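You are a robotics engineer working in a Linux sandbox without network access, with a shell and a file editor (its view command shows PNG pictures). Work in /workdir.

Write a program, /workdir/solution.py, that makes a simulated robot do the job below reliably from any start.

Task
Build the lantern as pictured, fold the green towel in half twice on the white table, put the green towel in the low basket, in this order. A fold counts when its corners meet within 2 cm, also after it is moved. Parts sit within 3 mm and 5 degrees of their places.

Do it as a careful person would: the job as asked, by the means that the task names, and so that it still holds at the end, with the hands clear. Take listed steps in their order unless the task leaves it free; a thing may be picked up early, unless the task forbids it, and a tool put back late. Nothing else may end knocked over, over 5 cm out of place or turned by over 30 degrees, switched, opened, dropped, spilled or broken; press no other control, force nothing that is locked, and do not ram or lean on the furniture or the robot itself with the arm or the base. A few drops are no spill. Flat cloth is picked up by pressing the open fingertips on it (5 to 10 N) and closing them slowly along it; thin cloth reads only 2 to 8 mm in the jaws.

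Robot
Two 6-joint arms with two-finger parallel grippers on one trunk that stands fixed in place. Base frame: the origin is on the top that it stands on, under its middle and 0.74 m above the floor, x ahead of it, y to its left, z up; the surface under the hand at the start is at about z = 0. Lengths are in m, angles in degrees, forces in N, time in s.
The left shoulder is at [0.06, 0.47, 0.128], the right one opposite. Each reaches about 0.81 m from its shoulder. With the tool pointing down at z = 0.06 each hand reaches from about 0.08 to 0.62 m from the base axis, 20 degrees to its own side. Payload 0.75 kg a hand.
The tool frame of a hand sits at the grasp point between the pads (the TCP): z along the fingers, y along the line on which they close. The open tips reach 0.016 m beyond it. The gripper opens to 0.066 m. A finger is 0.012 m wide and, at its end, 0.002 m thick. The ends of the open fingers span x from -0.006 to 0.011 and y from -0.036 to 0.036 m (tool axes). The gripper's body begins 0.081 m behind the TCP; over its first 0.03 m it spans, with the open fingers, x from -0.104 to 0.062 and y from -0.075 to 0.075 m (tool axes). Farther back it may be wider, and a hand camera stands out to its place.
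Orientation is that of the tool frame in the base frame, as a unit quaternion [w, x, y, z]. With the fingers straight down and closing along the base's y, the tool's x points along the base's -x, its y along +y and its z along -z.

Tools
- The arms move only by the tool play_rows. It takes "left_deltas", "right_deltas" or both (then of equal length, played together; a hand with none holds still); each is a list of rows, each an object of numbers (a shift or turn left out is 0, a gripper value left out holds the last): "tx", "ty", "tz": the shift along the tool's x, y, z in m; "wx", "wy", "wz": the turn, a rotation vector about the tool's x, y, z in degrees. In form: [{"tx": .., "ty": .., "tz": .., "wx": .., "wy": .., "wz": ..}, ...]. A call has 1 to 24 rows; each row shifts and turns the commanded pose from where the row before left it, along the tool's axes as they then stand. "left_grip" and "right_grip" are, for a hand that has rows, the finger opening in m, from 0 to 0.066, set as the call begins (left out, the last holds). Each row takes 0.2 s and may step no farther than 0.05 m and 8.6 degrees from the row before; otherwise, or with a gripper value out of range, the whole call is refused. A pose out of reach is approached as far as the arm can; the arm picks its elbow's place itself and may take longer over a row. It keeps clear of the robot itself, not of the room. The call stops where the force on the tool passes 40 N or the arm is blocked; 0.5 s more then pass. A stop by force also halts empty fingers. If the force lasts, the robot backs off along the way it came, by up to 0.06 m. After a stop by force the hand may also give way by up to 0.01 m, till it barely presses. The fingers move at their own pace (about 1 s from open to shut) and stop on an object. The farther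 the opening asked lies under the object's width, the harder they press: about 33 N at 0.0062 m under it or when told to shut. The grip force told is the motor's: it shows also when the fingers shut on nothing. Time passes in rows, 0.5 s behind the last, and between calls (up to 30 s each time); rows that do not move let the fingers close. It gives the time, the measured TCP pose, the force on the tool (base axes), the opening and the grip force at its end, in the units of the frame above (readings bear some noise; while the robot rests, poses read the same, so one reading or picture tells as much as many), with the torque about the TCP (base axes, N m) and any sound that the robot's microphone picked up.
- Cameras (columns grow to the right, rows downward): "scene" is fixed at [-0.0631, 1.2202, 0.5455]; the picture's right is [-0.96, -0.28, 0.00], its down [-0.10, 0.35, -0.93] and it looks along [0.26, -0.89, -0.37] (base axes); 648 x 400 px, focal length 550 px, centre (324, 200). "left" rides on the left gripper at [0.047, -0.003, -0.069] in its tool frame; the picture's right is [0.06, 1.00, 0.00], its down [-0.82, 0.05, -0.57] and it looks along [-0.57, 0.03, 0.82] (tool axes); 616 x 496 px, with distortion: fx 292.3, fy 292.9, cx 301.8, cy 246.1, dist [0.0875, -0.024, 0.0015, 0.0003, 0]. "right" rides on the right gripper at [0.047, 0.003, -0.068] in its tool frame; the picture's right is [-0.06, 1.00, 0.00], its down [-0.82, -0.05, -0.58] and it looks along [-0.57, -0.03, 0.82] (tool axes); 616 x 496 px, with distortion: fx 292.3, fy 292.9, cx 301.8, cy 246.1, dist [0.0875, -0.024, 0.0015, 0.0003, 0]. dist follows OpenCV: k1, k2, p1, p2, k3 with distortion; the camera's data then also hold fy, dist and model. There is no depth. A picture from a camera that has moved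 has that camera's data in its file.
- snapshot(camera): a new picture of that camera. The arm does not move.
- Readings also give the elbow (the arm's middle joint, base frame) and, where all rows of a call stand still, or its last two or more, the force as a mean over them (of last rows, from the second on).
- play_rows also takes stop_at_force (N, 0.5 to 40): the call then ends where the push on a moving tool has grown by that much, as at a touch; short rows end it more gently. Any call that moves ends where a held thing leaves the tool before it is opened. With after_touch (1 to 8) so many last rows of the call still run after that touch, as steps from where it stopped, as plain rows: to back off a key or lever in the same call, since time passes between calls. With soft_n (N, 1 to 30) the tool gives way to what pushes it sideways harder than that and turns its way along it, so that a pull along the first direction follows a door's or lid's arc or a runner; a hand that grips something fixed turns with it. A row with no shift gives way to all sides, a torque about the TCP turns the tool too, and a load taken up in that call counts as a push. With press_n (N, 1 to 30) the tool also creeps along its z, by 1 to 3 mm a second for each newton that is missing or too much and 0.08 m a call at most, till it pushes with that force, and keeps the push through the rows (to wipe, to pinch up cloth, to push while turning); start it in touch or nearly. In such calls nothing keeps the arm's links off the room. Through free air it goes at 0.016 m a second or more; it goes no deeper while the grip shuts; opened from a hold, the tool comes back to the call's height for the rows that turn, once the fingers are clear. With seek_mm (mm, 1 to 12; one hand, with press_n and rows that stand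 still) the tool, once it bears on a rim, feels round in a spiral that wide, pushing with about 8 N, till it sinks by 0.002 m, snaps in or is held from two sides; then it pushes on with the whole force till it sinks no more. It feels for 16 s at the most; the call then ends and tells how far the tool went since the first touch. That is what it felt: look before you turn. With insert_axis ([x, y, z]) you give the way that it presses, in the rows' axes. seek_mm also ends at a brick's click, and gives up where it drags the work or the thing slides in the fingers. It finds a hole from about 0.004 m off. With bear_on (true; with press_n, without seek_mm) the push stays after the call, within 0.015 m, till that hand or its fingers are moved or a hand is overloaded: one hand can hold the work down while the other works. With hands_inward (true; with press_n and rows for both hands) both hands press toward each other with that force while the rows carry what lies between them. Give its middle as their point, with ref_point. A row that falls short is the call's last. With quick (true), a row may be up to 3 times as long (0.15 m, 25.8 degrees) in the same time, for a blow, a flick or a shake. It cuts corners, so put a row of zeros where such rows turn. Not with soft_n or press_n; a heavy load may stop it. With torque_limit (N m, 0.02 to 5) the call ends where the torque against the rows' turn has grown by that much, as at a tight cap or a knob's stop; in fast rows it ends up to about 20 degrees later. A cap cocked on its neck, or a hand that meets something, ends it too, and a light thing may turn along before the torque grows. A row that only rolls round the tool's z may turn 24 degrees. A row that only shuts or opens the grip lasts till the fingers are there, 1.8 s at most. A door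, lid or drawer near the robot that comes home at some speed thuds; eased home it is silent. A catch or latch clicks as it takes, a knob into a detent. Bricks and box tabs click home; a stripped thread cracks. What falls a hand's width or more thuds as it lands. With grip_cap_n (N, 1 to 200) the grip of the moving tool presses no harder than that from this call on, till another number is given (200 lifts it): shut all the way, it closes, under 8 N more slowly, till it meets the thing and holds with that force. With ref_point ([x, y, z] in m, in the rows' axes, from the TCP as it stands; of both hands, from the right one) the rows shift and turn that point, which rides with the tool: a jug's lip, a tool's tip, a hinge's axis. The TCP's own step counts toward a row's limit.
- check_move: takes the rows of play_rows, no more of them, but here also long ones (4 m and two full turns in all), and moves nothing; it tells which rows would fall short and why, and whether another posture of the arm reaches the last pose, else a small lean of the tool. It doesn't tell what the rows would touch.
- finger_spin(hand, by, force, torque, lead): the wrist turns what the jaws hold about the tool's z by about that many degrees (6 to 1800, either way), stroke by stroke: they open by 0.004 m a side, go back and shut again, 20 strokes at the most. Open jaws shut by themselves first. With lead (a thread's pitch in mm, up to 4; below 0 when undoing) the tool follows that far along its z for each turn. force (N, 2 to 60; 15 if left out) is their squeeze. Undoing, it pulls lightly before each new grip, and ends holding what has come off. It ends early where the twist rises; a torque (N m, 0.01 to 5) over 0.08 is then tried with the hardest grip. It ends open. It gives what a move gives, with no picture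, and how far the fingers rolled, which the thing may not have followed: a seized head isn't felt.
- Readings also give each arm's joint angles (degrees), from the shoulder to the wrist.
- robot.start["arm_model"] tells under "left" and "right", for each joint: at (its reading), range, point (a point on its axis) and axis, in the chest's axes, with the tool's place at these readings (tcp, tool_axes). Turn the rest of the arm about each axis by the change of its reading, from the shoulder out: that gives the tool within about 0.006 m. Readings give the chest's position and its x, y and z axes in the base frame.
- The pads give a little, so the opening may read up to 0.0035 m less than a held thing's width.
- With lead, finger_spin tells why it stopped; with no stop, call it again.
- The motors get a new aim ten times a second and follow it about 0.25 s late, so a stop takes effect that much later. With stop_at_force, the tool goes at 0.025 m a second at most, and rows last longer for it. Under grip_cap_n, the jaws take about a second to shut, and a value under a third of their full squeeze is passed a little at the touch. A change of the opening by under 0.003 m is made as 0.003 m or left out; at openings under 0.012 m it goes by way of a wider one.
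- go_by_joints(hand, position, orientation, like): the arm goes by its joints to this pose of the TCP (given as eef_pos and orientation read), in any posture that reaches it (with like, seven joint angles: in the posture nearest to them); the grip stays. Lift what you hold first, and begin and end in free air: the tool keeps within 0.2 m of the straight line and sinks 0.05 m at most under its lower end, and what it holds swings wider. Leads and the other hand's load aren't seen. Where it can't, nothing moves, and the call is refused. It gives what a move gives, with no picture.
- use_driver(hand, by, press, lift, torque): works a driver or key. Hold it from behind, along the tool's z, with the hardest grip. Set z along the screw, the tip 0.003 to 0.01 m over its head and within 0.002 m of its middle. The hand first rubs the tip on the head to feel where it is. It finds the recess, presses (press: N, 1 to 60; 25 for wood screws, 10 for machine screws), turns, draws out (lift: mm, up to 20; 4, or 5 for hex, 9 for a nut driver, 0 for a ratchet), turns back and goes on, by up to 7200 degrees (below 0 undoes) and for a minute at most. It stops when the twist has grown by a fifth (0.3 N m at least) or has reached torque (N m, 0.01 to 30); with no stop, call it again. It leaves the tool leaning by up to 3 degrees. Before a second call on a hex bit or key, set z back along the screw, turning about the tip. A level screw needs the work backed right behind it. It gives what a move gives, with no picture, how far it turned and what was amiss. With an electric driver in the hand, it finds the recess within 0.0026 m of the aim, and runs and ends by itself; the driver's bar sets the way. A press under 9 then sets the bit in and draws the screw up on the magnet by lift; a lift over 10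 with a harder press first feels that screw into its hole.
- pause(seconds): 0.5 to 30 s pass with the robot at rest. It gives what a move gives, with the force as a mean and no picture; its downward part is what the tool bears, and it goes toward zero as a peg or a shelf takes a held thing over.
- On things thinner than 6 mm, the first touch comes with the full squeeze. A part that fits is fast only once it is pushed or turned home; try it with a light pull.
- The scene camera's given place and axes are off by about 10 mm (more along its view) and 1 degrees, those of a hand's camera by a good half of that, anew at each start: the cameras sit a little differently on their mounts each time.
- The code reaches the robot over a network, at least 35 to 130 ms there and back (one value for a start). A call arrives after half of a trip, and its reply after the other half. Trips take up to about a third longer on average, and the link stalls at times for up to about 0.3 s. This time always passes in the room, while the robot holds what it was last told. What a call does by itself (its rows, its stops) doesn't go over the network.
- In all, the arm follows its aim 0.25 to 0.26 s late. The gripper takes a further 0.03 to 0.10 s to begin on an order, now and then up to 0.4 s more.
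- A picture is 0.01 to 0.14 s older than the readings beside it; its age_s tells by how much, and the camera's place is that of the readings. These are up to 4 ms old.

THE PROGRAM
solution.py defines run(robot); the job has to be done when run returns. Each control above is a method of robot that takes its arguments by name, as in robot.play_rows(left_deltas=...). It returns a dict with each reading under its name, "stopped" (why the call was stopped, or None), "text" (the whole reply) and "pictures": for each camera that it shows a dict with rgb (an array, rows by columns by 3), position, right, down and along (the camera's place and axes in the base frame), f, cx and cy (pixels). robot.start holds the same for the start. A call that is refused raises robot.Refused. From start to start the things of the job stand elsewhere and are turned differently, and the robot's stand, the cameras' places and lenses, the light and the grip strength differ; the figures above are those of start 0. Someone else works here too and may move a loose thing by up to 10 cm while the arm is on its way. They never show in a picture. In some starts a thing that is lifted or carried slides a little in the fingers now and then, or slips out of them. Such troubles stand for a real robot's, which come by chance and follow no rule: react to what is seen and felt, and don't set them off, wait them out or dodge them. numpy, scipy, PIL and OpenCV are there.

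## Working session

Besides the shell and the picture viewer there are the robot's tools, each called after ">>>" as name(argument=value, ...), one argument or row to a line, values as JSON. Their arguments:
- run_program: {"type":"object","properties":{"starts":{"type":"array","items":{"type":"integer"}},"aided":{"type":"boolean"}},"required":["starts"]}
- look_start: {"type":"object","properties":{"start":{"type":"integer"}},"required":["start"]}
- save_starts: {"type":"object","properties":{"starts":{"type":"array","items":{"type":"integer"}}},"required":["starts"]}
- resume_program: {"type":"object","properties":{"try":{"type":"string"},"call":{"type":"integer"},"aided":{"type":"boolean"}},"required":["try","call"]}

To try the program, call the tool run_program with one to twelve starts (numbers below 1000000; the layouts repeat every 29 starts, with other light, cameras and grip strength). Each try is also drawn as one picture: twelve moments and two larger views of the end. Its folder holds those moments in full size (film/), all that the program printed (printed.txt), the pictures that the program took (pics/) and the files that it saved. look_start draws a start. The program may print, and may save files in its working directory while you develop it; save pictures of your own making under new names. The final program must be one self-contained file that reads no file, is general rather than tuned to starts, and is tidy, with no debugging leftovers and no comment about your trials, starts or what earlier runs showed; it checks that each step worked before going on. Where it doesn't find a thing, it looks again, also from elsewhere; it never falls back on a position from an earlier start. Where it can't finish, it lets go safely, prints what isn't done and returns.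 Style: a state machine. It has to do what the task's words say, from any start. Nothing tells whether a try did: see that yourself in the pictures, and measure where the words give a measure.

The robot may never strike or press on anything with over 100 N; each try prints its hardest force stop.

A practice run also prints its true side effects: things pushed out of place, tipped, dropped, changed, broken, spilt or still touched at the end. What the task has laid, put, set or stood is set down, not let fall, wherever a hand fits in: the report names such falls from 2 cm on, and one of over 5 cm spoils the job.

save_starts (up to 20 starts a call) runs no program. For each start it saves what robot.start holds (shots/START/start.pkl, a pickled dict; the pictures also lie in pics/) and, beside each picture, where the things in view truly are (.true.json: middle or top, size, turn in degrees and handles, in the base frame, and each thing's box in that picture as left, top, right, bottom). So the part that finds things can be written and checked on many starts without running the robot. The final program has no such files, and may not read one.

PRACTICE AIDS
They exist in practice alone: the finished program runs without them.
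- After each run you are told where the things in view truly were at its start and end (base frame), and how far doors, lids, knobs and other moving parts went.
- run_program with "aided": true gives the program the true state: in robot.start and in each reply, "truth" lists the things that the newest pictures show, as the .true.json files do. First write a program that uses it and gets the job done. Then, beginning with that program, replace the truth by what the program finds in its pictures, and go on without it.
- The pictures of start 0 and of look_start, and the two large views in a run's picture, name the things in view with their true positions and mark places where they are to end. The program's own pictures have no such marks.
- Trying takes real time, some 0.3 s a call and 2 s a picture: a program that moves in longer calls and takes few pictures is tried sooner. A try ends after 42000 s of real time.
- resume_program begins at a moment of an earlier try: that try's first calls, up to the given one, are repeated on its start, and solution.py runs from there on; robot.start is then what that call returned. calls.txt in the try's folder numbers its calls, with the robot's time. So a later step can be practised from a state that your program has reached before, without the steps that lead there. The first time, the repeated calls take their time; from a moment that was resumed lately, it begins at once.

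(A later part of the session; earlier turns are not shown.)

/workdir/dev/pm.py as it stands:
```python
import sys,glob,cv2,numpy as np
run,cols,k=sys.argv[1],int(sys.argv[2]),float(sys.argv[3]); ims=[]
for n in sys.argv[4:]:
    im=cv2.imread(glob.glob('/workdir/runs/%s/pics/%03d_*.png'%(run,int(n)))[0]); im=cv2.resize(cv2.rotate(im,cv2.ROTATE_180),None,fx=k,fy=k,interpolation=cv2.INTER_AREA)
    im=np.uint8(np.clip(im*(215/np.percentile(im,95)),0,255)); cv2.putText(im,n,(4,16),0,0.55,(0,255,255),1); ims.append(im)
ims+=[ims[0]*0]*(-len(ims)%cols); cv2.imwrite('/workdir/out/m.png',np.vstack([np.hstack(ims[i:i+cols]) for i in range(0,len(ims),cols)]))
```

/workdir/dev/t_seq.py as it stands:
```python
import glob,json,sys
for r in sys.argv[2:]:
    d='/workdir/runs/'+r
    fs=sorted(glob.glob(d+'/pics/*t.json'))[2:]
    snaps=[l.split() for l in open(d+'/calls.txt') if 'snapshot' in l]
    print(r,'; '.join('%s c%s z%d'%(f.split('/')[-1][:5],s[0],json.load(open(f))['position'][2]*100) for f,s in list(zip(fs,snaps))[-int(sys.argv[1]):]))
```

>>> run_program(
  starts=[392,393,394,395,396,397,398,399,400,401,402,403],
)

```text
start 392: the program ran to its end; ended at 734 s after 428 calls; force stops 0; side effects: none; picture: runs/214_start392/film.png
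truly, at the start (base frame, m): lantern foot middle [0.107, 0.121, 0.015], turned 91.0 degrees; lantern cup middle [0.212, 0.229, 0.007], turned 178.0 degrees; lantern tealight middle [0.297, 0.203, 0.009], turned 147.0 degrees; lantern glass middle [0.401, 0.209, 0.035], turned 47.0 degrees; lantern band middle [0.45, 0.375, 0.008], turned 133.0 degrees; lantern crown middle [0.33, 0.401, 0.013], turned 67.0 degrees; green towel middle [0.371, -0.112, 0.004], its own corners [[0.238, -0.346, 0.003], [0.378, -0.221, 0.008], [0.489, 0.13, 0.003], [0.402, -0.053, 0.008]], 81% lying open; white table top [0.35, -0.1, 0.0], turned -90.0 degrees; low basket top [0.41, -0.461, 0.004], turned -89.0 degrees; leaflet middle [0.629, -0.094, 0.133], turned -90.0 degrees; low basket middle [0.41, -0.461, 0.034], turned -89.0 degrees; laundry powder box middle [0.7, 0.25, 0.118], turned -90.0 degrees
truly, at the end (base frame, m): lantern foot middle [0.408, 0.481, 0.015], turned -119.0 degrees; lantern glass middle [0.407, 0.48, 0.059], turned 26.0 degrees; lantern band middle [0.408, 0.48, 0.032], turned 67.0 degrees; lantern crown middle [0.406, 0.481, 0.1], turned -23.0 degrees; green towel middle [0.411, -0.449, 0.016], its own corners [[0.304, -0.391, 0.007], [0.296, -0.383, 0.013], [0.298, -0.381, 0.018], [0.305, -0.374, 0.023]], 28% lying open; white table top [0.35, -0.1, 0.0], turned -90.0 degrees; low basket top [0.41, -0.461, 0.004], turned -89.0 degrees; low basket middle [0.41, -0.461, 0.034], turned -89.0 degrees; parts bin middle [0.395, -0.66, 0.063], turned -90.0 degrees; lid middle [0.7, -0.45, 0.249], turned -90.0 degrees; washing machine start button middle [0.213, 0.745, 0.021], slid to -0.0 (shut 0.0, open 0.002); parts bin middle [0.65, 0.46, 0.063],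 turned -90.0 degrees; fabric softener middle [0.7, -0.45, 0.132], turned -90.0 degrees
truly, parts that move: washing machine start button slides from 0 (shut) to 2 (open) mm: -0 at the start, -0 to -0 on the way, -0 at the end
place_foot: the foot has been moved
pick_part: the fingers have missed the band
Done.

start 393: the program ran to its end; ended at 332 s after 214 calls; force stops 14, the hardest at 52 N; side effects: none; picture: runs/214_start393/film.png
truly, at the start (base frame, m): lantern foot middle [0.123, 0.089, 0.015], turned 93.0 degrees; lantern cup middle [0.277, 0.417, 0.007], turned -162.0 degrees; lantern tealight middle [0.242, 0.202, 0.009], turned -162.0 degrees; lantern glass middle [0.5, 0.201, 0.035], turned -82.0 degrees; lantern band middle [0.317, 0.298, 0.008], turned 112.0 degrees; lantern crown middle [0.159, 0.291, 0.013], turned -77.0 degrees; green towel middle [0.371, -0.112, 0.004], its own corners [[0.237, -0.346, 0.003], [0.378, -0.221, 0.008], [0.489, 0.13, 0.003], [0.402, -0.053, 0.008]], 81% lying open; white table top [0.35, -0.1, 0.0], turned -90.0 degrees; low basket top [0.363, -0.461, 0.004], turned -87.0 degrees; leaflet middle [0.627, -0.117, 0.133], turned -91.0 degrees; low basket middle [0.363, -0.461, 0.034], turned -87.0 degrees; laundry powder box middle [0.7, 0.25, 0.118], turned -90.0 degrees
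truly, at the end (base frame, m): lantern foot middle [0.389, 0.418, 0.015], turned 163.0 degrees; lantern cup middle [0.389, 0.418, 0.031], turned -161.0 degrees; lantern tealight middle [0.39, 0.418, 0.037], turned -112.0 degrees; lantern glass middle [0.478, 0.186, 0.031], turned -12.0 degrees; lantern band middle [0.317, 0.298, 0.008], turned 112.0 degrees; lantern crown middle [0.159, 0.291, 0.013], turned -77.0 degrees; green towel middle [0.371, -0.112, 0.004], its own corners [[0.237, -0.346, 0.003], [0.378, -0.221, 0.008], [0.489, 0.13, 0.003], [0.402, -0.053, 0.008]], 81% lying open; white table top [0.35, -0.1, 0.0], turned -90.0 degrees; low basket top [0.363, -0.461, 0.004], turned -87.0 degrees; low basket middle [0.363, -0.461, 0.034], turned -87.0 degrees; parts bin middle [0.395, -0.66, 0.063], turned -90.0 degrees; parts bin middle [0.666, 0.46, 0.063], turned -91.0 degrees; fabric softener middle [0.7, -0.45, 0.132], turned -90.0 degrees
truly, parts that move: washing machine start button slides from 0 (shut) to 2 (open) mm: -0 at the start, -0 to -0 on the way, -0 at the end
fit_part: stopped in row 6 (left hand): the held thing left the tool
check_part: the glass does not sit in its place
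pick_part: the glass has been moved
pick_part: stopped in row 3 (left hand): the force on the tool passed its limit at 47 N (the readings are from after the stop)
pick_part: stopped in row 3 (left hand): the force on the tool passed its limit at 47 N (the readings are from after the stop)
pick_part: stopped in row 3 (left hand): the force on the tool passed its limit at 52 N (the readings are from after the stop)
pick_part: stopped in row 3 (left hand): the force on the tool passed its limit at 49 N (the readings are from after the stop)
pick_part: stopped in row 3 (left hand): the force on the tool passed its limit at 51 N (the readings are from after the stop)
pick_part: stopped in row 3 (left hand): the force on the tool passed its limit at 48 N (the readings are from after the stop)
pick_part: stopped in row 3 (left hand): the force on the tool passed its limit at 48 N (the readings are from after the stop)
pick_part: stopped in row 3 (left hand): the force on the tool passed its limit at 48 N (the readings are from after the stop)
pick_part: stopped in row 3 (left hand): the force on the tool passed its limit at 52 N (the readings are from after the stop)
pick_part: stopped in row 3 (left hand): the force on the tool passed its limit at 51 N (the readings are from after the stop)
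pick_part: stopped in row 3 (left hand): the force on the tool passed its limit at 46 N (the readings are from after the stop)
pick_part: stopped in row 3 (left hand): the force on the tool passed its limit at 48 N (the readings are from after the stop)
pick_part: stopped in row 3 (left hand): the force on the tool passed its limit at 48 N (the readings are from after the stop)
pick_part: stopped in row 3 (left hand): the force on the tool passed its limit at 51 N (the readings are from after the stop)
Not done: the lantern's glass is not in its place; the lantern's band is not in its place; the lantern's crown is not in its place; the towel is not folded twice; the towel is not in the basket

start 394: the program ran to its end; ended at 789 s after 472 calls; force stops 0; side effects: none; picture: runs/214_start394/film.png
truly, at the start (base frame, m): lantern foot middle [0.128, 0.131, 0.015], turned -65.0 degrees; lantern cup middle [0.387, 0.301, 0.007], turned -59.0 degrees; lantern tealight middle [0.173, 0.39, 0.009], turned 112.0 degrees; lantern glass middle [0.501, 0.311, 0.035], turned -112.0 degrees; lantern band middle [0.266, 0.301, 0.008], turned 157.0 degrees; lantern crown middle [0.335, 0.166, 0.013], turned 155.0 degrees; green towel middle [0.381, -0.114, 0.004], its own corners [[0.228, -0.336, 0.003], [0.38, -0.224, 0.008], [0.519, 0.116, 0.003], [0.418, -0.058, 0.008]], 81% lying open; white table top [0.35, -0.1, 0.0], turned -90.0 degrees; low basket top [0.369, -0.461, 0.004], turned -90.0 degrees; leaflet middle [0.643, -0.122, 0.133], turned -83.0 degrees; laundry powder box middle [0.7, 0.25, 0.118], turned -90.0 degrees; low basket middle [0.369, -0.461, 0.034], turned -90.0 degrees; parts bin middle [0.65, 0.46, 0.063], turned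 -90.0 degrees
truly, at the end (base frame, m): lantern foot middle [0.326, 0.41, 0.015], turned -5.0 degrees; lantern glass middle [0.326, 0.411, 0.059], turned -112.0 degrees; lantern band middle [0.326, 0.41, 0.032], turned 171.0 degrees; lantern crown middle [0.327, 0.412, 0.1], turned -176.0 degrees; green towel middle [0.371, -0.451, 0.016], its own corners [[0.268, -0.388, 0.007], [0.257, -0.385, 0.012], [0.256, -0.384, 0.018], [0.266, -0.377, 0.024]], 27% lying open; white table top [0.35, -0.1, 0.0], turned -90.0 degrees; low basket top [0.369, -0.461, 0.004], turned -90.0 degrees; low basket middle [0.369, -0.461, 0.034], turned -90.0 degrees; parts bin middle [0.395, -0.66, 0.063], turned -90.0 degrees; lid middle [0.7, -0.45, 0.249], turned -90.0 degrees; parts bin middle [0.65, 0.46, 0.063], turned -90.0 degrees; fabric softener middle [0.7, -0.45, 0.132], turned -90.0 degrees
truly, parts that move: washing machine start button slides from 0 (shut) to 2 (open) mm: -0 at the start, -0 to -0 on the way, -0 at the end
survey: some of the lantern's parts are not in sight
survey: some of the lantern's parts are not in sight
Done.

start 395: the program ran to its end; ended at 654 s after 382 calls; force stops 0; side effects: none; picture: runs/214_start395/film.png
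truly, at the start (base frame, m): lantern foot middle [0.22, 0.243, 0.015], turned 10.0 degrees; lantern cup middle [0.559, 0.276, 0.007], turned 143.0 degrees; lantern tealight middle [0.473, 0.512, 0.009], turned -40.0 degrees; lantern glass middle [0.501, 0.367, 0.035], turned 1.0 degrees; lantern band middle [0.318, 0.545, 0.008], turned 138.0 degrees; lantern crown middle [0.392, 0.353, 0.013], turned -160.0 degrees; green towel middle [0.371, -0.012, 0.004], its own corners [[0.238, -0.246, 0.003], [0.378, -0.121, 0.008], [0.489, 0.23, 0.003], [0.402, 0.047, 0.008]], 81% lying open; white table top [0.35, 0.0, 0.0], turned -90.0 degrees; low basket top [0.39, -0.364, 0.004], turned -91.0 degrees; leaflet middle [0.662, 0.006, 0.133], turned -92.0 degrees; low basket middle [0.39, -0.364, 0.034], turned -91.0 degrees
truly, at the end (base frame, m): lantern foot middle [0.391, 0.463, 0.015], turned 70.0 degrees; lantern glass middle [0.39, 0.464, 0.059], turned 11.0 degrees; lantern band middle [0.391, 0.465, 0.032], turned 50.0 degrees; lantern crown middle [0.39, 0.464, 0.1], turned -101.0 degrees; green towel middle [0.392, -0.358, 0.017], its own corners [[0.283, -0.293, 0.007], [0.276, -0.301, 0.011], [0.272, -0.297, 0.019], [0.286, -0.289, 0.024]], 27% lying open; white table top [0.35, 0.0, 0.0], turned -90.0 degrees; low basket top [0.39, -0.364, 0.004], turned -91.0 degrees; low basket middle [0.39, -0.364, 0.034], turned -91.0 degrees; parts bin middle [0.395, -0.56, 0.063], turned -90.0 degrees; fabric softener middle [0.7, -0.35, 0.132], turned -90.0 degrees; laundry powder box middle [0.7, 0.35, 0.118], turned -90.0 degrees; parts bin middle [0.65, -0.56, 0.063], turned -90.0 degrees
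truly, parts that move: washing machine start button slides from 0 (shut) to 2 (open) mm: -0 at the start, -0 to -0 on the way, -0 at the end
Done.

start 396: the program ran to its end; ended at 733 s after 448 calls; force stops 0; side effects: none; picture: runs/214_start396/film.png
truly, at the start (base frame, m): lantern foot middle [0.106, 0.314, 0.015], turned 138.0 degrees; lantern cup middle [0.279, 0.53, 0.007], turned 154.0 degrees; lantern tealight middle [0.551, 0.475, 0.009], turned -55.0 degrees; lantern glass middle [0.467, 0.395, 0.035], turned 24.0 degrees; lantern band middle [0.285, 0.616, 0.008], turned -81.0 degrees; lantern crown middle [0.273, 0.359, 0.013], turned 15.0 degrees; green towel middle [0.384, 0.084, 0.004], its own corners [[0.235, -0.141, 0.003], [0.385, -0.026, 0.008], [0.519, 0.317, 0.003], [0.42, 0.14, 0.008]], 81% lying open; white table top [0.35, 0.1, 0.0], turned -90.0 degrees; low basket top [0.371, -0.259, 0.004], turned -92.0 degrees; parts bin middle [0.395, -0.46, 0.063], turned -90.0 degrees; low basket middle [0.371, -0.259, 0.034], turned -92.0 degrees; parts bin middle [0.65, -0.46, 0.063], turned -90.0 degrees; lid middle [0.7, -0.25, 0.249], turned -90.0 degrees; fabric softener middle [0.7, -0.25, 0.132], turned -90.0 degrees
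truly, at the end (base frame, m): lantern foot middle [0.411, 0.604, 0.015], turned -121.0 degrees; lantern glass middle [0.41, 0.604, 0.059], turned 44.0 degrees; lantern band middle [0.411, 0.604, 0.032], turned -89.0 degrees; lantern crown middle [0.411, 0.603, 0.1], turned 66.0 degrees; green towel middle [0.365, -0.256, 0.016], its own corners [[0.262, -0.179, 0.007], [0.255, -0.179, 0.012], [0.258, -0.188, 0.019], [0.265, -0.184, 0.025]], 27% lying open; white table top [0.35, 0.1, 0.0], turned -90.0 degrees; low basket top [0.371, -0.259, 0.004], turned -92.0 degrees; parts bin middle [0.395, -0.46, 0.063], turned -90.0 degrees; low basket middle [0.371, -0.259, 0.034], turned -92.0 degrees; parts bin middle [0.65, -0.46, 0.063], turned -90.0 degrees; lid middle [0.7, -0.25, 0.249], turned -90.0 degrees; laundry powder box middle [0.7, 0.45, 0.118], turned -90.0 degrees
pick_part: the glass has been moved
check_part: the crown does not sit in its place
check_part: the crown does not sit in its place
Done.

start 397: the program ran to its end; ended at 877 s after 529 calls; force stops 0; side effects: none; picture: runs/214_start397/film.png
truly, at the start (base frame, m): lantern foot middle [0.299, 0.406, 0.015], turned 133.0 degrees; lantern cup middle [0.338, 0.16, 0.007], turned 165.0 degrees; lantern tealight middle [0.367, 0.3, 0.009], turned 78.0 degrees; lantern glass middle [0.567, 0.192, 0.035], turned 173.0 degrees; lantern band middle [0.455, 0.354, 0.008], turned 94.0 degrees; lantern crown middle [0.441, 0.171, 0.013], turned -93.0 degrees; green towel middle [0.384, -0.1, 0.004], its own corners [[0.233, -0.323, 0.003], [0.384, -0.21, 0.008], [0.521, 0.132, 0.003], [0.42, -0.044, 0.008]], 82% lying open; white table top [0.35, -0.1, 0.0],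 turned -90.0 degrees; parts bin middle [0.65, 0.46, 0.063], turned -90.0 degrees; leaflet middle [0.645, -0.099, 0.133], turned -88.0 degrees; laundry powder box middle [0.7, 0.25, 0.118], turned -90.0 degrees
truly, at the end (base frame, m): lantern foot middle [0.299, 0.406, 0.015], turned 133.0 degrees; lantern glass middle [0.297, 0.406, 0.059], turned -136.0 degrees; lantern band middle [0.298, 0.407, 0.032], turned 93.0 degrees; lantern crown middle [0.297, 0.407, 0.1], turned -73.0 degrees; green towel middle [0.394, -0.448, 0.017], its own corners [[0.305, -0.365, 0.007], [0.294, -0.368, 0.009], [0.295, -0.365, 0.018], [0.295, -0.365, 0.03]], 26% lying open; white table top [0.35, -0.1, 0.0], turned -90.0 degrees; low basket top [0.397, -0.458, 0.004], turned -91.0 degrees; low basket middle [0.397, -0.458, 0.034], turned -91.0 degrees; parts bin middle [0.395, -0.66, 0.063], turned -90.0 degrees; parts bin middle [0.65, 0.46, 0.063], turned -90.0 degrees; fabric softener middle [0.7, -0.45, 0.132], turned -90.0 degrees
truly, parts that move: washing machine start button slides from 0 (shut) to 2 (open) mm: -0 at the start, -0 to -0 on the way, -0 at the end
pick_part: the tealight has been moved
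pick_part: the fingers do not get down beside the glass
pick_part: the fingers have missed the band
pick_part: the fingers have missed the band
pick_up_towel: the lowest layer is not in the hold
pick_up_towel: the lowest layer is not in the hold
Done.

start 398: the program ran to its end; ended at 722 s after 454 calls; force stops 0; side effects: none; picture: runs/214_start398/film.png
truly, at the start (base frame, m): lantern cup middle [0.241, 0.079, 0.007], turned 42.0 degrees; lantern tealight middle [0.21, 0.383, 0.009], turned 93.0 degrees; lantern glass middle [0.519, 0.24, 0.035], turned -7.0 degrees; lantern band middle [0.409, 0.28, 0.008], turned 72.0 degrees; lantern crown middle [0.259, 0.266, 0.013], turned -70.0 degrees; green towel middle [0.375, -0.123, 0.004], its own corners [[0.245, -0.359, 0.003], [0.384, -0.232, 0.008], [0.49, 0.12, 0.003], [0.406, -0.064, 0.008]], 81% lying open; white table top [0.35, -0.1, 0.0], turned -90.0 degrees; low basket top [0.399, -0.456, 0.004], turned -87.0 degrees; leaflet middle [0.628, -0.101, 0.133], turned -91.0 degrees; laundry powder box middle [0.7, 0.25, 0.118], turned -90.0 degrees; parts bin middle [0.65, 0.46, 0.063], turned -90.0 degrees
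truly, at the end (base frame, m): lantern foot middle [0.322, 0.405, 0.015], turned 55.0 degrees; lantern glass middle [0.322, 0.405, 0.059], turned -1.0 degrees; lantern band middle [0.321, 0.404, 0.032], turned 86.0 degrees; lantern crown middle [0.321, 0.405, 0.1], turned -40.0 degrees; green towel middle [0.367, -0.446, 0.016], its own corners [[0.256, -0.394, 0.007], [0.246, -0.394, 0.012], [0.241, -0.394, 0.018], [0.254, -0.388, 0.025]], 27% lying open; white table top [0.35, -0.1, 0.0], turned -90.0 degrees; low basket top [0.399, -0.456, 0.004], turned -87.0 degrees; low basket middle [0.399, -0.456, 0.034], turned -87.0 degrees; parts bin middle [0.395, -0.66, 0.063], turned -90.0 degrees; parts bin middle [0.65, 0.46, 0.063], turned -90.0 degrees; fabric softener middle [0.7, -0.45, 0.132], turned -90.0 degrees
truly, parts that move: washing machine start button slides from 0 (shut) to 2 (open) mm: -0 at the start, -0 to -0 on the way, -0 at the end
Done.

start 399: the program ran to its end; ended at 663 s after 412 calls; force stops 0; side effects: none; picture: runs/214_start399/film.png
truly, at the start (base frame, m): lantern foot middle [0.182, 0.113, 0.015], turned -69.0 degrees; lantern cup middle [0.182, 0.328, 0.007], turned 123.0 degrees; lantern tealight middle [0.514, 0.193, 0.009], turned 103.0 degrees; lantern glass middle [0.338, 0.157, 0.035], turned 103.0 degrees; lantern band middle [0.395, 0.337, 0.008], turned -11.0 degrees; lantern crown middle [0.091, 0.238, 0.013], turned -74.0 degrees; green towel middle [0.356, -0.119, 0.004], its own corners [[0.215, -0.349, 0.003], [0.36, -0.229, 0.008], [0.481, 0.119, 0.003], [0.389, -0.061, 0.008]], 81% lying open; white table top [0.35, -0.1, 0.0], turned -90.0 degrees; low basket top [0.385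, -0.47, 0.004], turned -90.0 degrees; leaflet middle [0.652, -0.118, 0.133], turned -86.0 degrees; low basket middle [0.385, -0.47, 0.034], turned -90.0 degrees; laundry powder box middle [0.7, 0.25, 0.118], turned -90.0 degrees
truly, at the end (base frame, m): lantern foot middle [0.321, 0.438, 0.015], turned -9.0 degrees; lantern glass middle [0.321, 0.438, 0.059], turned 140.0 degrees; lantern band middle [0.321, 0.438, 0.032], turned -4.0 degrees; lantern crown middle [0.321, 0.438, 0.1], turned 11.0 degrees; green towel middle [0.377, -0.456, 0.017], its own corners [[0.267, -0.391, 0.007], [0.263, -0.389, 0.013], [0.271, -0.387, 0.019], [0.274, -0.381, 0.024]], 26% lying open; white table top [0.35, -0.1, 0.0], turned -90.0 degrees; low basket top [0.385, -0.47, 0.004], turned -90.0 degrees; low basket middle [0.385, -0.47, 0.034], turned -90.0 degrees; parts bin middle [0.395, -0.66, 0.063], turned -90.0 degrees; lid middle [0.7, -0.45, 0.249], turned -90.0 degrees; washing machine start button middle [0.214, 0.745, 0.021], slid to -0.0 (shut 0.0, open 0.002); parts bin middle [0.65, 0.46, 0.063], turned -90.0 degrees; fabric softener middle [0.7, -0.45, 0.132], turned -90.0 degrees
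truly, parts that move: washing machine start button slides from 0 (shut) to 2 (open) mm: -0 at the start, -0 to -0 on the way, -0 at the end
pick_part: the cup has been moved
Done.

start 400: the program ran to its end; ended at 844 s after 514 calls; force stops 0; side effects: none; picture: runs/214_start400/film.png
truly, at the start (base frame, m): lantern foot middle [0.112, 0.094, 0.015], turned -138.0 degrees; lantern cup middle [0.392, 0.319, 0.007], turned 46.0 degrees; lantern tealight middle [0.264, 0.349, 0.009], turned -99.0 degrees; lantern glass middle [0.342, 0.215, 0.035], turned -153.0 degrees; lantern band middle [0.484, 0.29, 0.008], turned -105.0 degrees; lantern crown middle [0.096, 0.332, 0.013], turned 93.0 degrees; green towel middle [0.379, -0.098, 0.004], its own corners [[0.244, -0.331, 0.003], [0.386, -0.207, 0.008], [0.499, 0.143, 0.003], [0.411, -0.039, 0.008]], 81% lying open; white table top [0.35, -0.1, 0.0], turned -90.0 degrees; low basket top [0.374, -0.463, 0.004], turned -92.0 degrees; leaflet middle [0.652, -0.12, 0.133], turned -86.0 degrees; low basket middle [0.374, -0.463, 0.034], turned -92.0 degrees; laundry powder box middle [0.7, 0.25, 0.118], turned -90.0 degrees
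truly, at the end (base frame, m): lantern foot middle [0.334, 0.431, 0.015], turned -44.0 degrees; lantern glass middle [0.334, 0.431, 0.059], turned 155.0 degrees; lantern band middle [0.334, 0.431, 0.032], turned -96.0 degrees; lantern crown middle [0.335, 0.431, 0.1], turned 163.0 degrees; green towel middle [0.367, -0.449, 0.017], its own corners [[0.265, -0.376, 0.007], [0.257, -0.374, 0.012], [0.267, -0.368, 0.02], [0.269, -0.368, 0.026]], 27% lying open; white table top [0.35, -0.1, 0.0], turned -90.0 degrees; low basket top [0.374, -0.463, 0.004], turned -92.0 degrees; low basket middle [0.374, -0.463, 0.034], turned -92.0 degrees; parts bin middle [0.395, -0.66, 0.063], turned -90.0 degrees; lid middle [0.7, -0.45, 0.249], turned -90.0 degrees; parts bin middle [0.65, 0.46, 0.063], turned -90.0 degrees; fabric softener middle [0.7, -0.45, 0.132], turned -90.0 degrees
truly, parts that move: washing machine start button slides from 0 (shut) to 2 (open) mm: -0 at the start, -0 to -0 on the way, -0 at the end; washing machine power button slides from 0 (shut) to 2 (open) mm: -0 at the start, -0 to -0 on the way, -0 at the end
fit_part: stopped in row 5 (left hand): the held thing left the tool
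check_part: the glass does not sit in its place
pick_part: the glass has been moved
Done.

start 401: the program ran to its end; ended at 752 s after 446 calls; force stops 0; side effects: none; picture: runs/214_start401/film.png
truly, at the start (base frame, m): lantern foot middle [0.192, 0.168, 0.015], turned -65.0 degrees; lantern cup middle [0.369, 0.345, 0.007], turned 60.0 degrees; lantern tealight middle [0.128, 0.282, 0.009], turned -21.0 degrees; lantern glass middle [0.461, 0.279, 0.035], turned 0.0 degrees; lantern band middle [0.237, 0.439, 0.008], turned 59.0 degrees; lantern crown middle [0.489, 0.186, 0.013], turned -71.0 degrees; green towel middle [0.331, -0.11, 0.004], its own corners [[0.196, -0.343, 0.003], [0.338, -0.219, 0.008], [0.451, 0.131, 0.003], [0.363, -0.051, 0.008]], 81% lying open; white table top [0.35, -0.1, 0.0], turned -90.0 degrees; leaflet middle [0.655, -0.106, 0.133], turned -93.0 degrees; low basket middle [0.384, -0.467, 0.034], turned -91.0 degrees; laundry powder box middle [0.7, 0.25, 0.118], turned -90.0 degrees
truly, at the end (base frame, m): lantern foot middle [0.424, 0.44, 0.015], turned -25.0 degrees; lantern glass middle [0.425, 0.441, 0.059], turned -1.0 degrees; lantern band middle [0.426, 0.441, 0.032], turned 67.0 degrees; lantern crown middle [0.425, 0.441, 0.1], turned -62.0 degrees; green towel middle [0.377, -0.46, 0.016], its own corners [[0.27, -0.394, 0.007], [0.266, -0.393, 0.013], [0.264, -0.396, 0.019], [0.27, -0.392, 0.024]], 26% lying open; white table top [0.35, -0.1, 0.0], turned -90.0 degrees; low basket top [0.384, -0.467, 0.004], turned -91.0 degrees; low basket middle [0.384, -0.467, 0.034], turned -91.0 degrees; parts bin middle [0.395, -0.66, 0.063], turned -90.0 degrees; lid middle [0.7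, -0.45, 0.249], turned -90.0 degrees; parts bin middle [0.65, 0.46, 0.063], turned -90.0 degrees; fabric softener middle [0.7, -0.45, 0.132], turned -90.0 degrees
truly, parts that move: washing machine start button slides from 0 (shut) to 2 (open) mm: -0 at the start, -0 to -0 on the way, -0 at the end
pick_part: the fingers have missed the band
pick_part: stopped in row 3 (left hand): the held thing left the tool
Done.

start 402: the program ran to its end; ended at 787 s after 487 calls; force stops 0; side effects: fresh towel is still touched; picture: runs/214_start402/film.png
truly, at the start (base frame, m): lantern foot middle [0.134, 0.111, 0.015], turned 167.0 degrees; lantern cup middle [0.119, 0.276, 0.007], turned 29.0 degrees; lantern tealight middle [0.248, 0.256, 0.009], turned -6.0 degrees; lantern glass middle [0.459, 0.257, 0.035], turned -156.0 degrees; lantern band middle [0.44, 0.422, 0.008], turned 60.0 degrees; lantern crown middle [0.312, 0.145, 0.013], turned -166.0 degrees; green towel middle [0.36, -0.116, 0.004], its own corners [[0.228, -0.35, 0.003], [0.368, -0.225, 0.008], [0.476, 0.127, 0.003], [0.391, -0.057, 0.008]], 81% lying open; white table top [0.35, -0.1, 0.0], turned -90.0 degrees; leaflet middle [0.637, -0.079, 0.133], turned -87.0 degrees; low basket middle [0.382, -0.455, 0.034], turned -92.0 degrees; laundry powder box middle [0.7, 0.25, 0.118], turned -90.0 degrees
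truly, at the end (base frame, m): lantern foot middle [0.313, 0.413, 0.015], turned -133.0 degrees; lantern glass middle [0.314, 0.412, 0.059], turned -148.0 degrees; lantern band middle [0.315, 0.412, 0.032], turned 75.0 degrees; lantern crown middle [0.313, 0.412, 0.1], turned -132.0 degrees; green towel middle [0.306, -0.403, 0.083], its own corners [[0.24, -0.361, 0.007], [0.267, -0.37, 0.012], [0.249, -0.383, 0.22], [0.251, -0.359, 0.245]], 19% lying open; white table top [0.35, -0.1, 0.0], turned -90.0 degrees; low basket top [0.382, -0.455, 0.004], turned -92.0 degrees; low basket middle [0.382, -0.455, 0.034], turned -92.0 degrees; parts bin middle [0.395, -0.66, 0.063], turned -90.0 degrees; lid middle [0.7, -0.45, 0.249], turned -90.0 degrees; parts bin middle [0.65, 0.46, 0.063], turned -90.0 degrees; fabric softener middle [0.7, -0.45, 0.132], turned -90.0 degrees
truly, parts that move: washing machine start button slides from 0 (shut) to 2 (open) mm: -0 at the start, -0 to -0 on the way, -0 at the end; washing machine power button slides from 0 (shut) to 2 (open) mm: -0 at the start, -0 to -0 on the way, -0 at the end
pick_part: the fingers have missed the band
fit_part: stopped in row 4 (left hand): the held thing left the tool
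check_part: the crown does not sit in its place
pick_part: the crown has been moved
even_in_basket: the fingers find nothing to rest on
Not done: the corners of the towel are not seen to meet

start 403: the program ran to its end; ended at 1012 s after 600 calls; force stops 0; side effects: none; picture: runs/214_start403/film.png
truly, at the start (base frame, m): lantern foot middle [0.25, 0.51, 0.015], turned 92.0 degrees; lantern cup middle [0.289, 0.637, 0.007], turned 18.0 degrees; lantern tealight middle [0.455, 0.515, 0.009], turned 28.0 degrees; lantern glass middle [0.413, 0.386, 0.035], turned -54.0 degrees; lantern band middle [0.353, 0.486, 0.008], turned -2.0 degrees; lantern crown middle [0.24, 0.386, 0.013], turned 20.0 degrees; green towel middle [0.371, 0.088, 0.004], its own corners [[0.237, -0.146, 0.003], [0.378, -0.021, 0.008], [0.489, 0.33, 0.003], [0.402, 0.147, 0.008]], 81% lying open; white table top [0.35, 0.1, 0.0], turned -90.0 degrees; low basket top [0.35, -0.254, 0.004], turned -90.0 degrees; parts bin middle [0.395, -0.46, 0.063], turned -90.0 degrees; low basket middle [0.35, -0.254, 0.034], turned -90.0 degrees; parts bin middle [0.65, -0.46, 0.063], turned -90.0 degrees; fabric softener middle [0.7, -0.25, 0.132], turned -90.0 degrees
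truly, at the end (base frame, m): lantern foot middle [0.398, 0.618, 0.015], turned 102.0 degrees; lantern glass middle [0.399, 0.619, 0.059], turned -15.0 degrees; lantern band middle [0.398, 0.619, 0.032], turned 18.0 degrees; lantern crown middle [0.399, 0.619, 0.1], turned 70.0 degrees; green towel middle [0.339, -0.246, 0.017], its own corners [[0.228, -0.189, 0.007], [0.236, -0.165, 0.009], [0.229, -0.168, 0.015], [0.242, -0.168, 0.024]], 27% lying open; white table top [0.35, 0.1, 0.0], turned -90.0 degrees; low basket top [0.35, -0.254, 0.004], turned -90.0 degrees; parts bin middle [0.395, -0.46, 0.063], turned -90.0 degrees; low basket middle [0.35, -0.254, 0.034], turned -90.0 degrees; parts bin middle [0.65, -0.46, 0.063], turned -90.0 degrees; lid middle [0.7, -0.25, 0.249], turned -90.0 degrees; laundry powder box middle [0.7, 0.45, 0.118], turned -90.0 degrees
fold_once: the fingers have missed the towel
check_fold: the corners do not meet
open_fold: the fingers have missed the towel
Done.
```

```bash
cd /workdir; cp solution.py final_214.py; python3 dev/t_seq.py 12 214_start393; python3 dev/t_seq.py 10 214_start402; sed -n '128,160p' runs/214_start393/calls.txt | awk '{printf "%s:%s:%s ",$1,$2,substr($4,1,4)}'; echo; tail -32 runs/214_start402/calls.txt | awk '{printf "%s:%s:%s ",$1,$2,substr($4,1,4)}'; ls runs/214_start393/film
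```

```text
214_start393 169_l c142 z21; 176_l c148 z21; 183_l c154 z21; 189_l c160 z21; 196_l c166 z21; 203_l c173 z21; 210_l c179 z21; 216_l c185 z21; 223_l c191 z21; 230_l c198 z21; 237_l c204 z21; 243_l c210 z21
214_start402 484_r c436 z16; 485_r c437 z16; 487_r c439 z15; 503_r c454 z20; 506_r c457 z41; 508_r c459 z41; 515_r c465 z31; 517_r c467 z31; 519_r c469 z16; 520_r c470 z16
128:215.6:play 129:216.8:play 130:216.8:snap 131:217.9:play 132:218.7:play 133:219.9:play 134:223.3:play 135:224.9:play 136:224.9:snap 137:226.0:play 138:226.8:play 139:228.0:play 140:231.3:play 141:233.0:play 142:233.1:snap 143:234.2:play 144:235.0:play 145:236.3:play 146:239.6:play 147:241.2:play 148:241.3:snap 149:242.4:play 150:243.2:play 151:244.3:play 152:247.7:play 153:249.3:play 154:249.4:snap 155:250.4:play 156:251.2:play 157:252.4:play 158:255.8:play 159:257.4:play 160:257.4:snap 
456:736.6:play 457:736.7:snap 458:739.0:play 459:739.1:snap 460:744.9:play 461:747.7:play 462:749.9:play 463:751.5:play 464:756.3:play 465:756.4:snap 466:757.8:play 467:757.9:snap 468:762.3:play 469:762.4:snap 470:762.7:snap 471:764.0:play 472:766.5:play 473:768.8:play 474:770.1:play 475:770.9:play 476:771.7:play 477:772.5:play 478:773.3:play 479:774.1:play 480:774.9:play 481:775.7:play 482:776.5:play 483:778.0:play 484:779.6:play 485:780.8:play 486:785.6:play 487:786.6:play 00_0s.png
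01_17s.png
02_46s.png
03_75s.png
04_95s.png
05_114s.png
06_138s.png
07_167s.png
08_200s.png
09_249s.png
10_297s.png
11_332s.png
```

View /workdir/runs/214_start393/film.png

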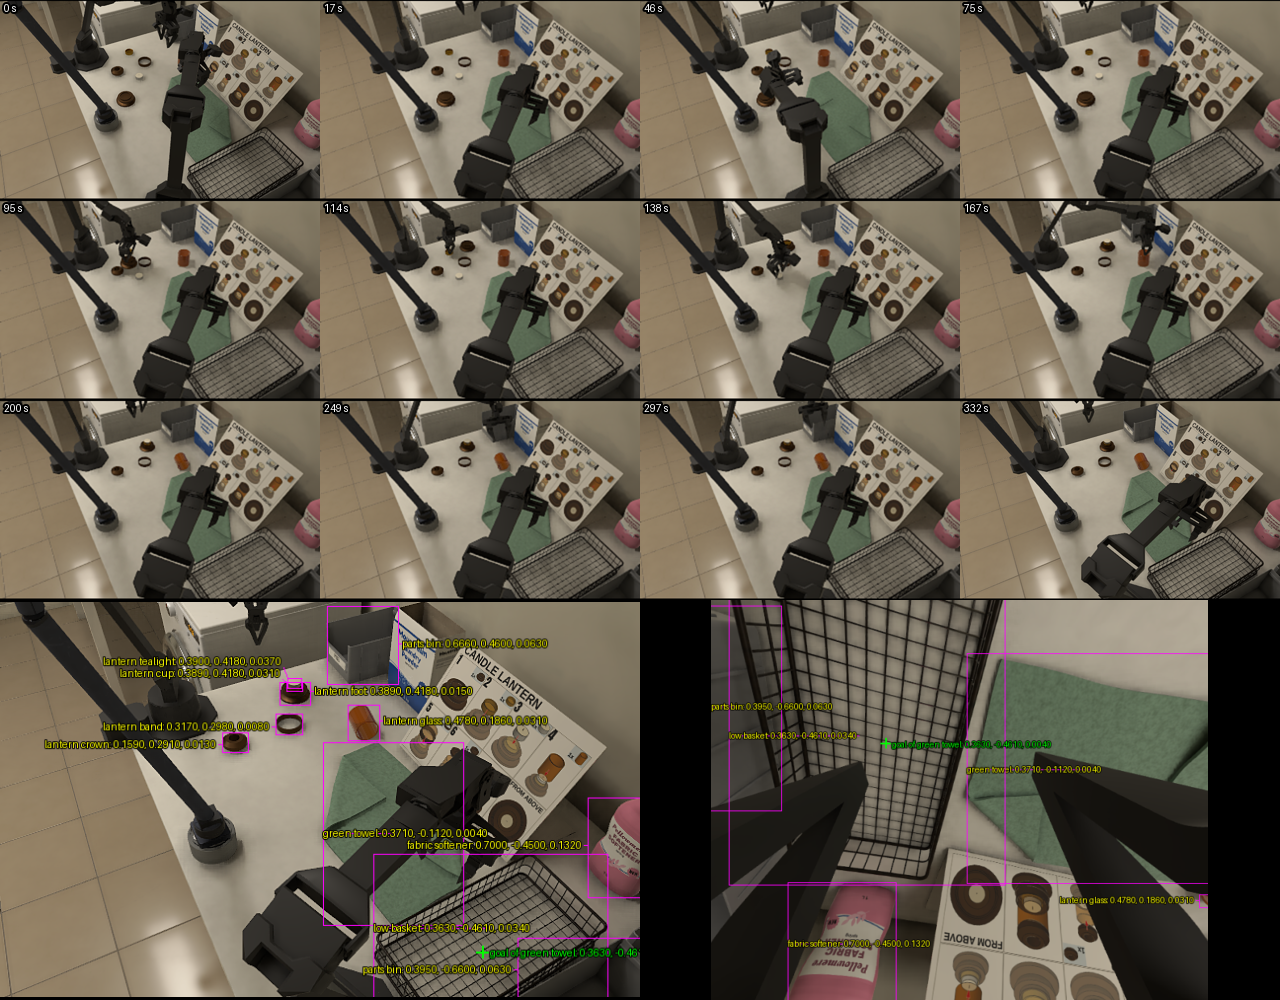

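```bash
cd /workdir && python3 dev/t_seq.py 26 214_start393 | cut -c1-330; sed -n '186,262p' src/40_parts.py; grep -n "def sight(" -A28 src/40_parts.py
```

```text
214_start393 107_l c87 z15; 109_l c89 z15; 116_l c95 z17; 118_l c97 z20; 121_l c99 z15; 128_l c105 z17; 133_l c110 z25; 136_l c112 z21; 138_l c114 z21; 140_l c116 z22; 147_l c122 z20; 149_l c124 z25; 156_l c130 z21; 163_l c136 z21; 169_l c142 z21; 176_l c148 z21; 183_l c154 z21; 189_l c160 z21; 196_l c166 z21; 203_l c173 z21; 21
    if solid.sum() < 12:
        return False
    red, green, blue = np.median(light[solid], axis=0)
    if shape is TEALIGHT:
        return red > 0.2 and 0.55 * red < blue < red and np.std(light[:, 1]) < 0.3 * green
    if shape is GLASS:                     # much of it may only mirror the room
        return np.mean(is_amber(light)) > 0.2
    if np.mean(is_warm(light) == solid) < 0.8:
        return False
    if shape is CUP:
        return green > 0.035 and green > 5 * blue and red < 2.7 * green
    return red < 0.17


def patches(view, shapes):
    """For each patch in the view that has the colour and size of one of these parts: the part and where its middle would be."""
    chart = Chart(view.camera.p - 0.6, view.camera.p + 0.6, 0.003)
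    image, valid = view.from_above(chart, 0.015)
    red, blue = image[..., 0], image[..., 2]
    warm = cv2.morphologyEx(np.uint8(is_warm(image) & valid), cv2.MORPH_CLOSE, disc(2))
    bright = blurred(red, 1.5)
    waxy = (blurred(blue, 1.0) < 0.88 * blurred(red, 1.0)) & (blue > 0.65 * red) & (blue > 0.25)
    pale = np.uint8((waxy | (bright > 1.08 * cv2.morphologyEx(bright, cv2.MORPH_OPEN, disc(11)) + 0.03) & (blue > 0.4)) & valid)
    for mask, kinds in ((warm, set(shapes) - {TEALIGHT}), (cv2.erode(pale, disc(3)), set(shapes) & {TEALIGHT})):
        for contour in cv2.findContours(mask, cv2.RETR_EXTERNAL, cv2.CHAIN_APPROX_NONE)[0]:
            (column, row), radius = cv2.minEnclosingCircle(contour)
            ray = at_height(chart.place([row, column]), 0.015) - view.camera.p
            yield {shape: view.camera.p + ray * (shape.height / 2 - view.camera.p[2]) / ray[2] for shape in kinds
                   if (0.2 if shape is TEALIGHT else 0.6) < radius * chart.step / shape.radius < (3.2 if shape is GLASS else 1.8)}


def clearest(sightings):
    return max(filter(None, sightings), key=lambda s: s.match + 0.2 * s.extent, default=None)


def spot_parts(view, shapes, slack):
    """Sightings of these parts, standing anywhere on the table in the view."""
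    sightings = []
    for patch in patches(view, shapes):
        found = [sight(view, shape, Pose(at_height(middle, 0)), slack=0.015 + 0.2 * slack, least=0.72) for shape, middle in patch.items()]
        sightings.append(clearest(s for s in found if s and s.extent > 0.45 and abs(s.pose.p[2]) < slack and colour_fits(s)))
    return list(filter(None, sightings))


def spot_lying(view, shape):
    """The pose of a tall part that lies on its side in the view, or None."""
    found = [sight(view, shape, Pose(at_height(patch[shape], shape.radius) - axis * shape.height / 2, tipped(axis)),
                   slack=0.012, lean=8, least=0.72)
             for patch in patches(view, [shape]) if patch for axis in map(direction, range(0, 180, 15))]
    best = clearest(s for s in found if s and s.extent > 0.6 and abs(s.pose.tilt() - 90) < 8
                    and abs(s.pose.outward(UP * shape.height / 2)[2] - shape.radius) < 0.012 and colour_fits(s))
    return best and Pose(at_height(best.pose.p, shape.radius), tipped(at_height(best.pose.R[:, 2], 0)))


def agreed(sightings, within):
    """Of the sightings of each part, those that agree best on where it stands."""
    kept = []
    for shape in PARTS:
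        own = [s for s in sightings if s.shape is shape]
        groups = [[s for s in own if length(s.pose.p - middle.pose.p) < within] for middle in own]
        kept += max(groups, key=lambda group: sum(s.match * s.extent for s in group), default=[])
    return kept


def calibrate(arms, sightings, known):
    """Fits the arms' errors so that all sightings of a part meet on the table; gives the parts' places."""
    shapes = [shape for shape in PARTS if shape not in known and any(s.shape is shape for s in sightings)]
    views = list({id(s.view): s.view for s in sightings}.values())
    spread = np.tile([3, 3, 3, 3, 3, 3, 2, 2, 2, 0.3, 0.3, 0.3], len(arms))
    middles = np.array([s.in_camera.outward(UP * s.shape.height / 2) for s in sightings])
    ranges = np.linalg.norm(middles, axis=1)
    radii = np.array([s.shape.radius * s.view.focal[0] for s in sightings]) / ranges
    weights = np.array([min(1.0, s.extent + 0.1) ** 2 for s in sightings])[:, None]

    def unpack(values):
        errors = dict(zip(arms, values[:len(spread)].reshape(-1, 12)))
        places = values[len(spread):-1].reshape(-1, 2) * MM
125:def sight(view, shape, guess, others=None, slack=0.0, lean=0.3, least=0.6):
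126-    """Fits a part near a guessed pose that may be off by `slack` and tilted by `lean`; None if it is not there."""
127-    others = others or {}
128-    middle = view.camera.inward(guess.p)
129-    if middle[2] < 0.5 * length(middle) or len(Outline(view, shape, guess, others).points) < 14:
130-        return None
131-    start = pose = search_near(view, shape, guess, others, slack) if slack else guess
132-    prior, change = np.array([1 / 6, 1 / 6, 1 / 6, 1 / lean, 1 / lean]), np.zeros(5)
133-
134-    def placed(change):
135-        return start * Pose.of(np.r_[change, 0])
136-
137-    for reach in (6, 4, 2, 2):
138-        outline = Outline(view, shape, pose, others, close=reach == 2)
139-        if len(outline.points) < 14:
140-            return None
141-        found, contrast = find_steps(view.channels, outline.pixels, outline.normals, outline.mix, reach)
142-        found -= outline.normals * outline.mix[:, 3:]          # a colour spreads by about a pixel
143-        shown = view.shows(outline.pixels) & view.shows(found)
144-        good = shown & (contrast > (0.008 if shape.glossy else 0.04) * outline.strength)
145-
146-        def gaps(change):
147-            return ((view.project(placed(change).outward(outline.points)) - found) * outline.normals).sum(1)
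148-
149-        misfit = gaps(change)
150-        slopes = np.stack([(gaps(change + 0.01 * axis) - misfit) / 0.01 for axis in np.eye(5)], 1)
151-        step = np.zeros(5)
152-        for scale in (reach, reach / 2, reach / 3, reach / 4):
153-            weights = good / (1 + ((misfit + slopes @ step) / scale) ** 2)
```

```bash
cd /workdir && python3 dev/pm.py 214_start393 5 0.48 133 136 138 140 147 149 156 163 169 176; sed -n '153,166p' src/40_parts.py; grep -n "def is_seated" -A62 src/50_lantern.py
```

```text
            weights = good / (1 + ((misfit + slopes @ step) / scale) ** 2)
            step = -np.linalg.solve(slopes.T * weights @ slopes + np.diag(prior ** 2),
                                    slopes.T @ (weights * misfit) + prior ** 2 * change)
        change = change + step
        pose = placed(change)
    hits = (good & (np.abs(gaps(change)) < 0.6 + 0.0003 * view.focal[0] / middle[2])).sum()
    if hits < 14 or hits < least * shown.sum():
        return None
    return Sighting(view, shape, pose, hits / shown.sum(), hits / outline.whole)


def is_warm(light):
    return light[..., 0] > 1.6 * light[..., 2] + 0.004

463:    def is_seated(self, shape):
464-        """Looks whether the part sits in its place; one that lies askew on the lantern is noted as loose there."""
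465-        arm = self.arm
466-        for turn in (None, 0, 50, -50):
467-            if turn is not None:
468-                yaw = arm.bearing(self.places[FOOT]) + turn
469-                back, height = (0.11, 0.09) if shape is BAND else (0.05, 0.15)
470-                pose = arm.viewpoint(self.places[FOOT] - direction(yaw) * back + UP * height, self.places[FOOT] + UP * SEAT[shape])
471-                if not arm.reaches(pose, pose.shifted(UP * 0.06)):
472-                    continue
473-                arm.travel(pose, CLEAR_HEIGHT)
474-            elif shape is BAND:
475-                continue
476-            view = arm.look()
477-            if not self.find_foot(view, 0.006, {shape: Pose(self.places[FOOT] + UP * SEAT[shape])}):
478-                continue
479-            if shape is BAND:
480-                return self.band_shows(view)
481-            seat = self.places[FOOT] + UP * SEAT[shape]
482-            askew = (Pose(seat + UP * 0.005 + direction(angle) * 0.003, tipped(UP - direction(angle) * 0.25))
483-                     for angle in range(0, 360, 45))
484-            found = (sight(view, shape, Pose(seat), self.standing(but=shape), 0.004, lean=3, least=0.65)
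485-                     or clearest(sight(view, shape, guess, self.standing(but=shape), 0.004, lean=5, least=0.75) for guess in askew))
486-            note("after", found and (found.pose.p - seat) / MM, found and found.pose.tilt(), found)
487-            if found and found.extent > 0.3 and found.pose.p[2] > seat[2] - 0.003 and (shape is GLASS or colour_fits(found)):
488-                if length((found.pose.p - seat)[:2]) < 0.004 and found.pose.p[2] < seat[2] + 0.0025 and found.pose.tilt() < 4:
489-                    return True
490-                if turn is not None:
491-                    self.places[shape], self.tilt = found.pose.p, tipped(found.pose.R[:, 2])
492-                    return False
493-        return False
494-
495-    def accept(self, shape):
496-        self.fitted.append(shape)
497-        self.tilt = np.eye(3)
498-        del self.places[shape]
```

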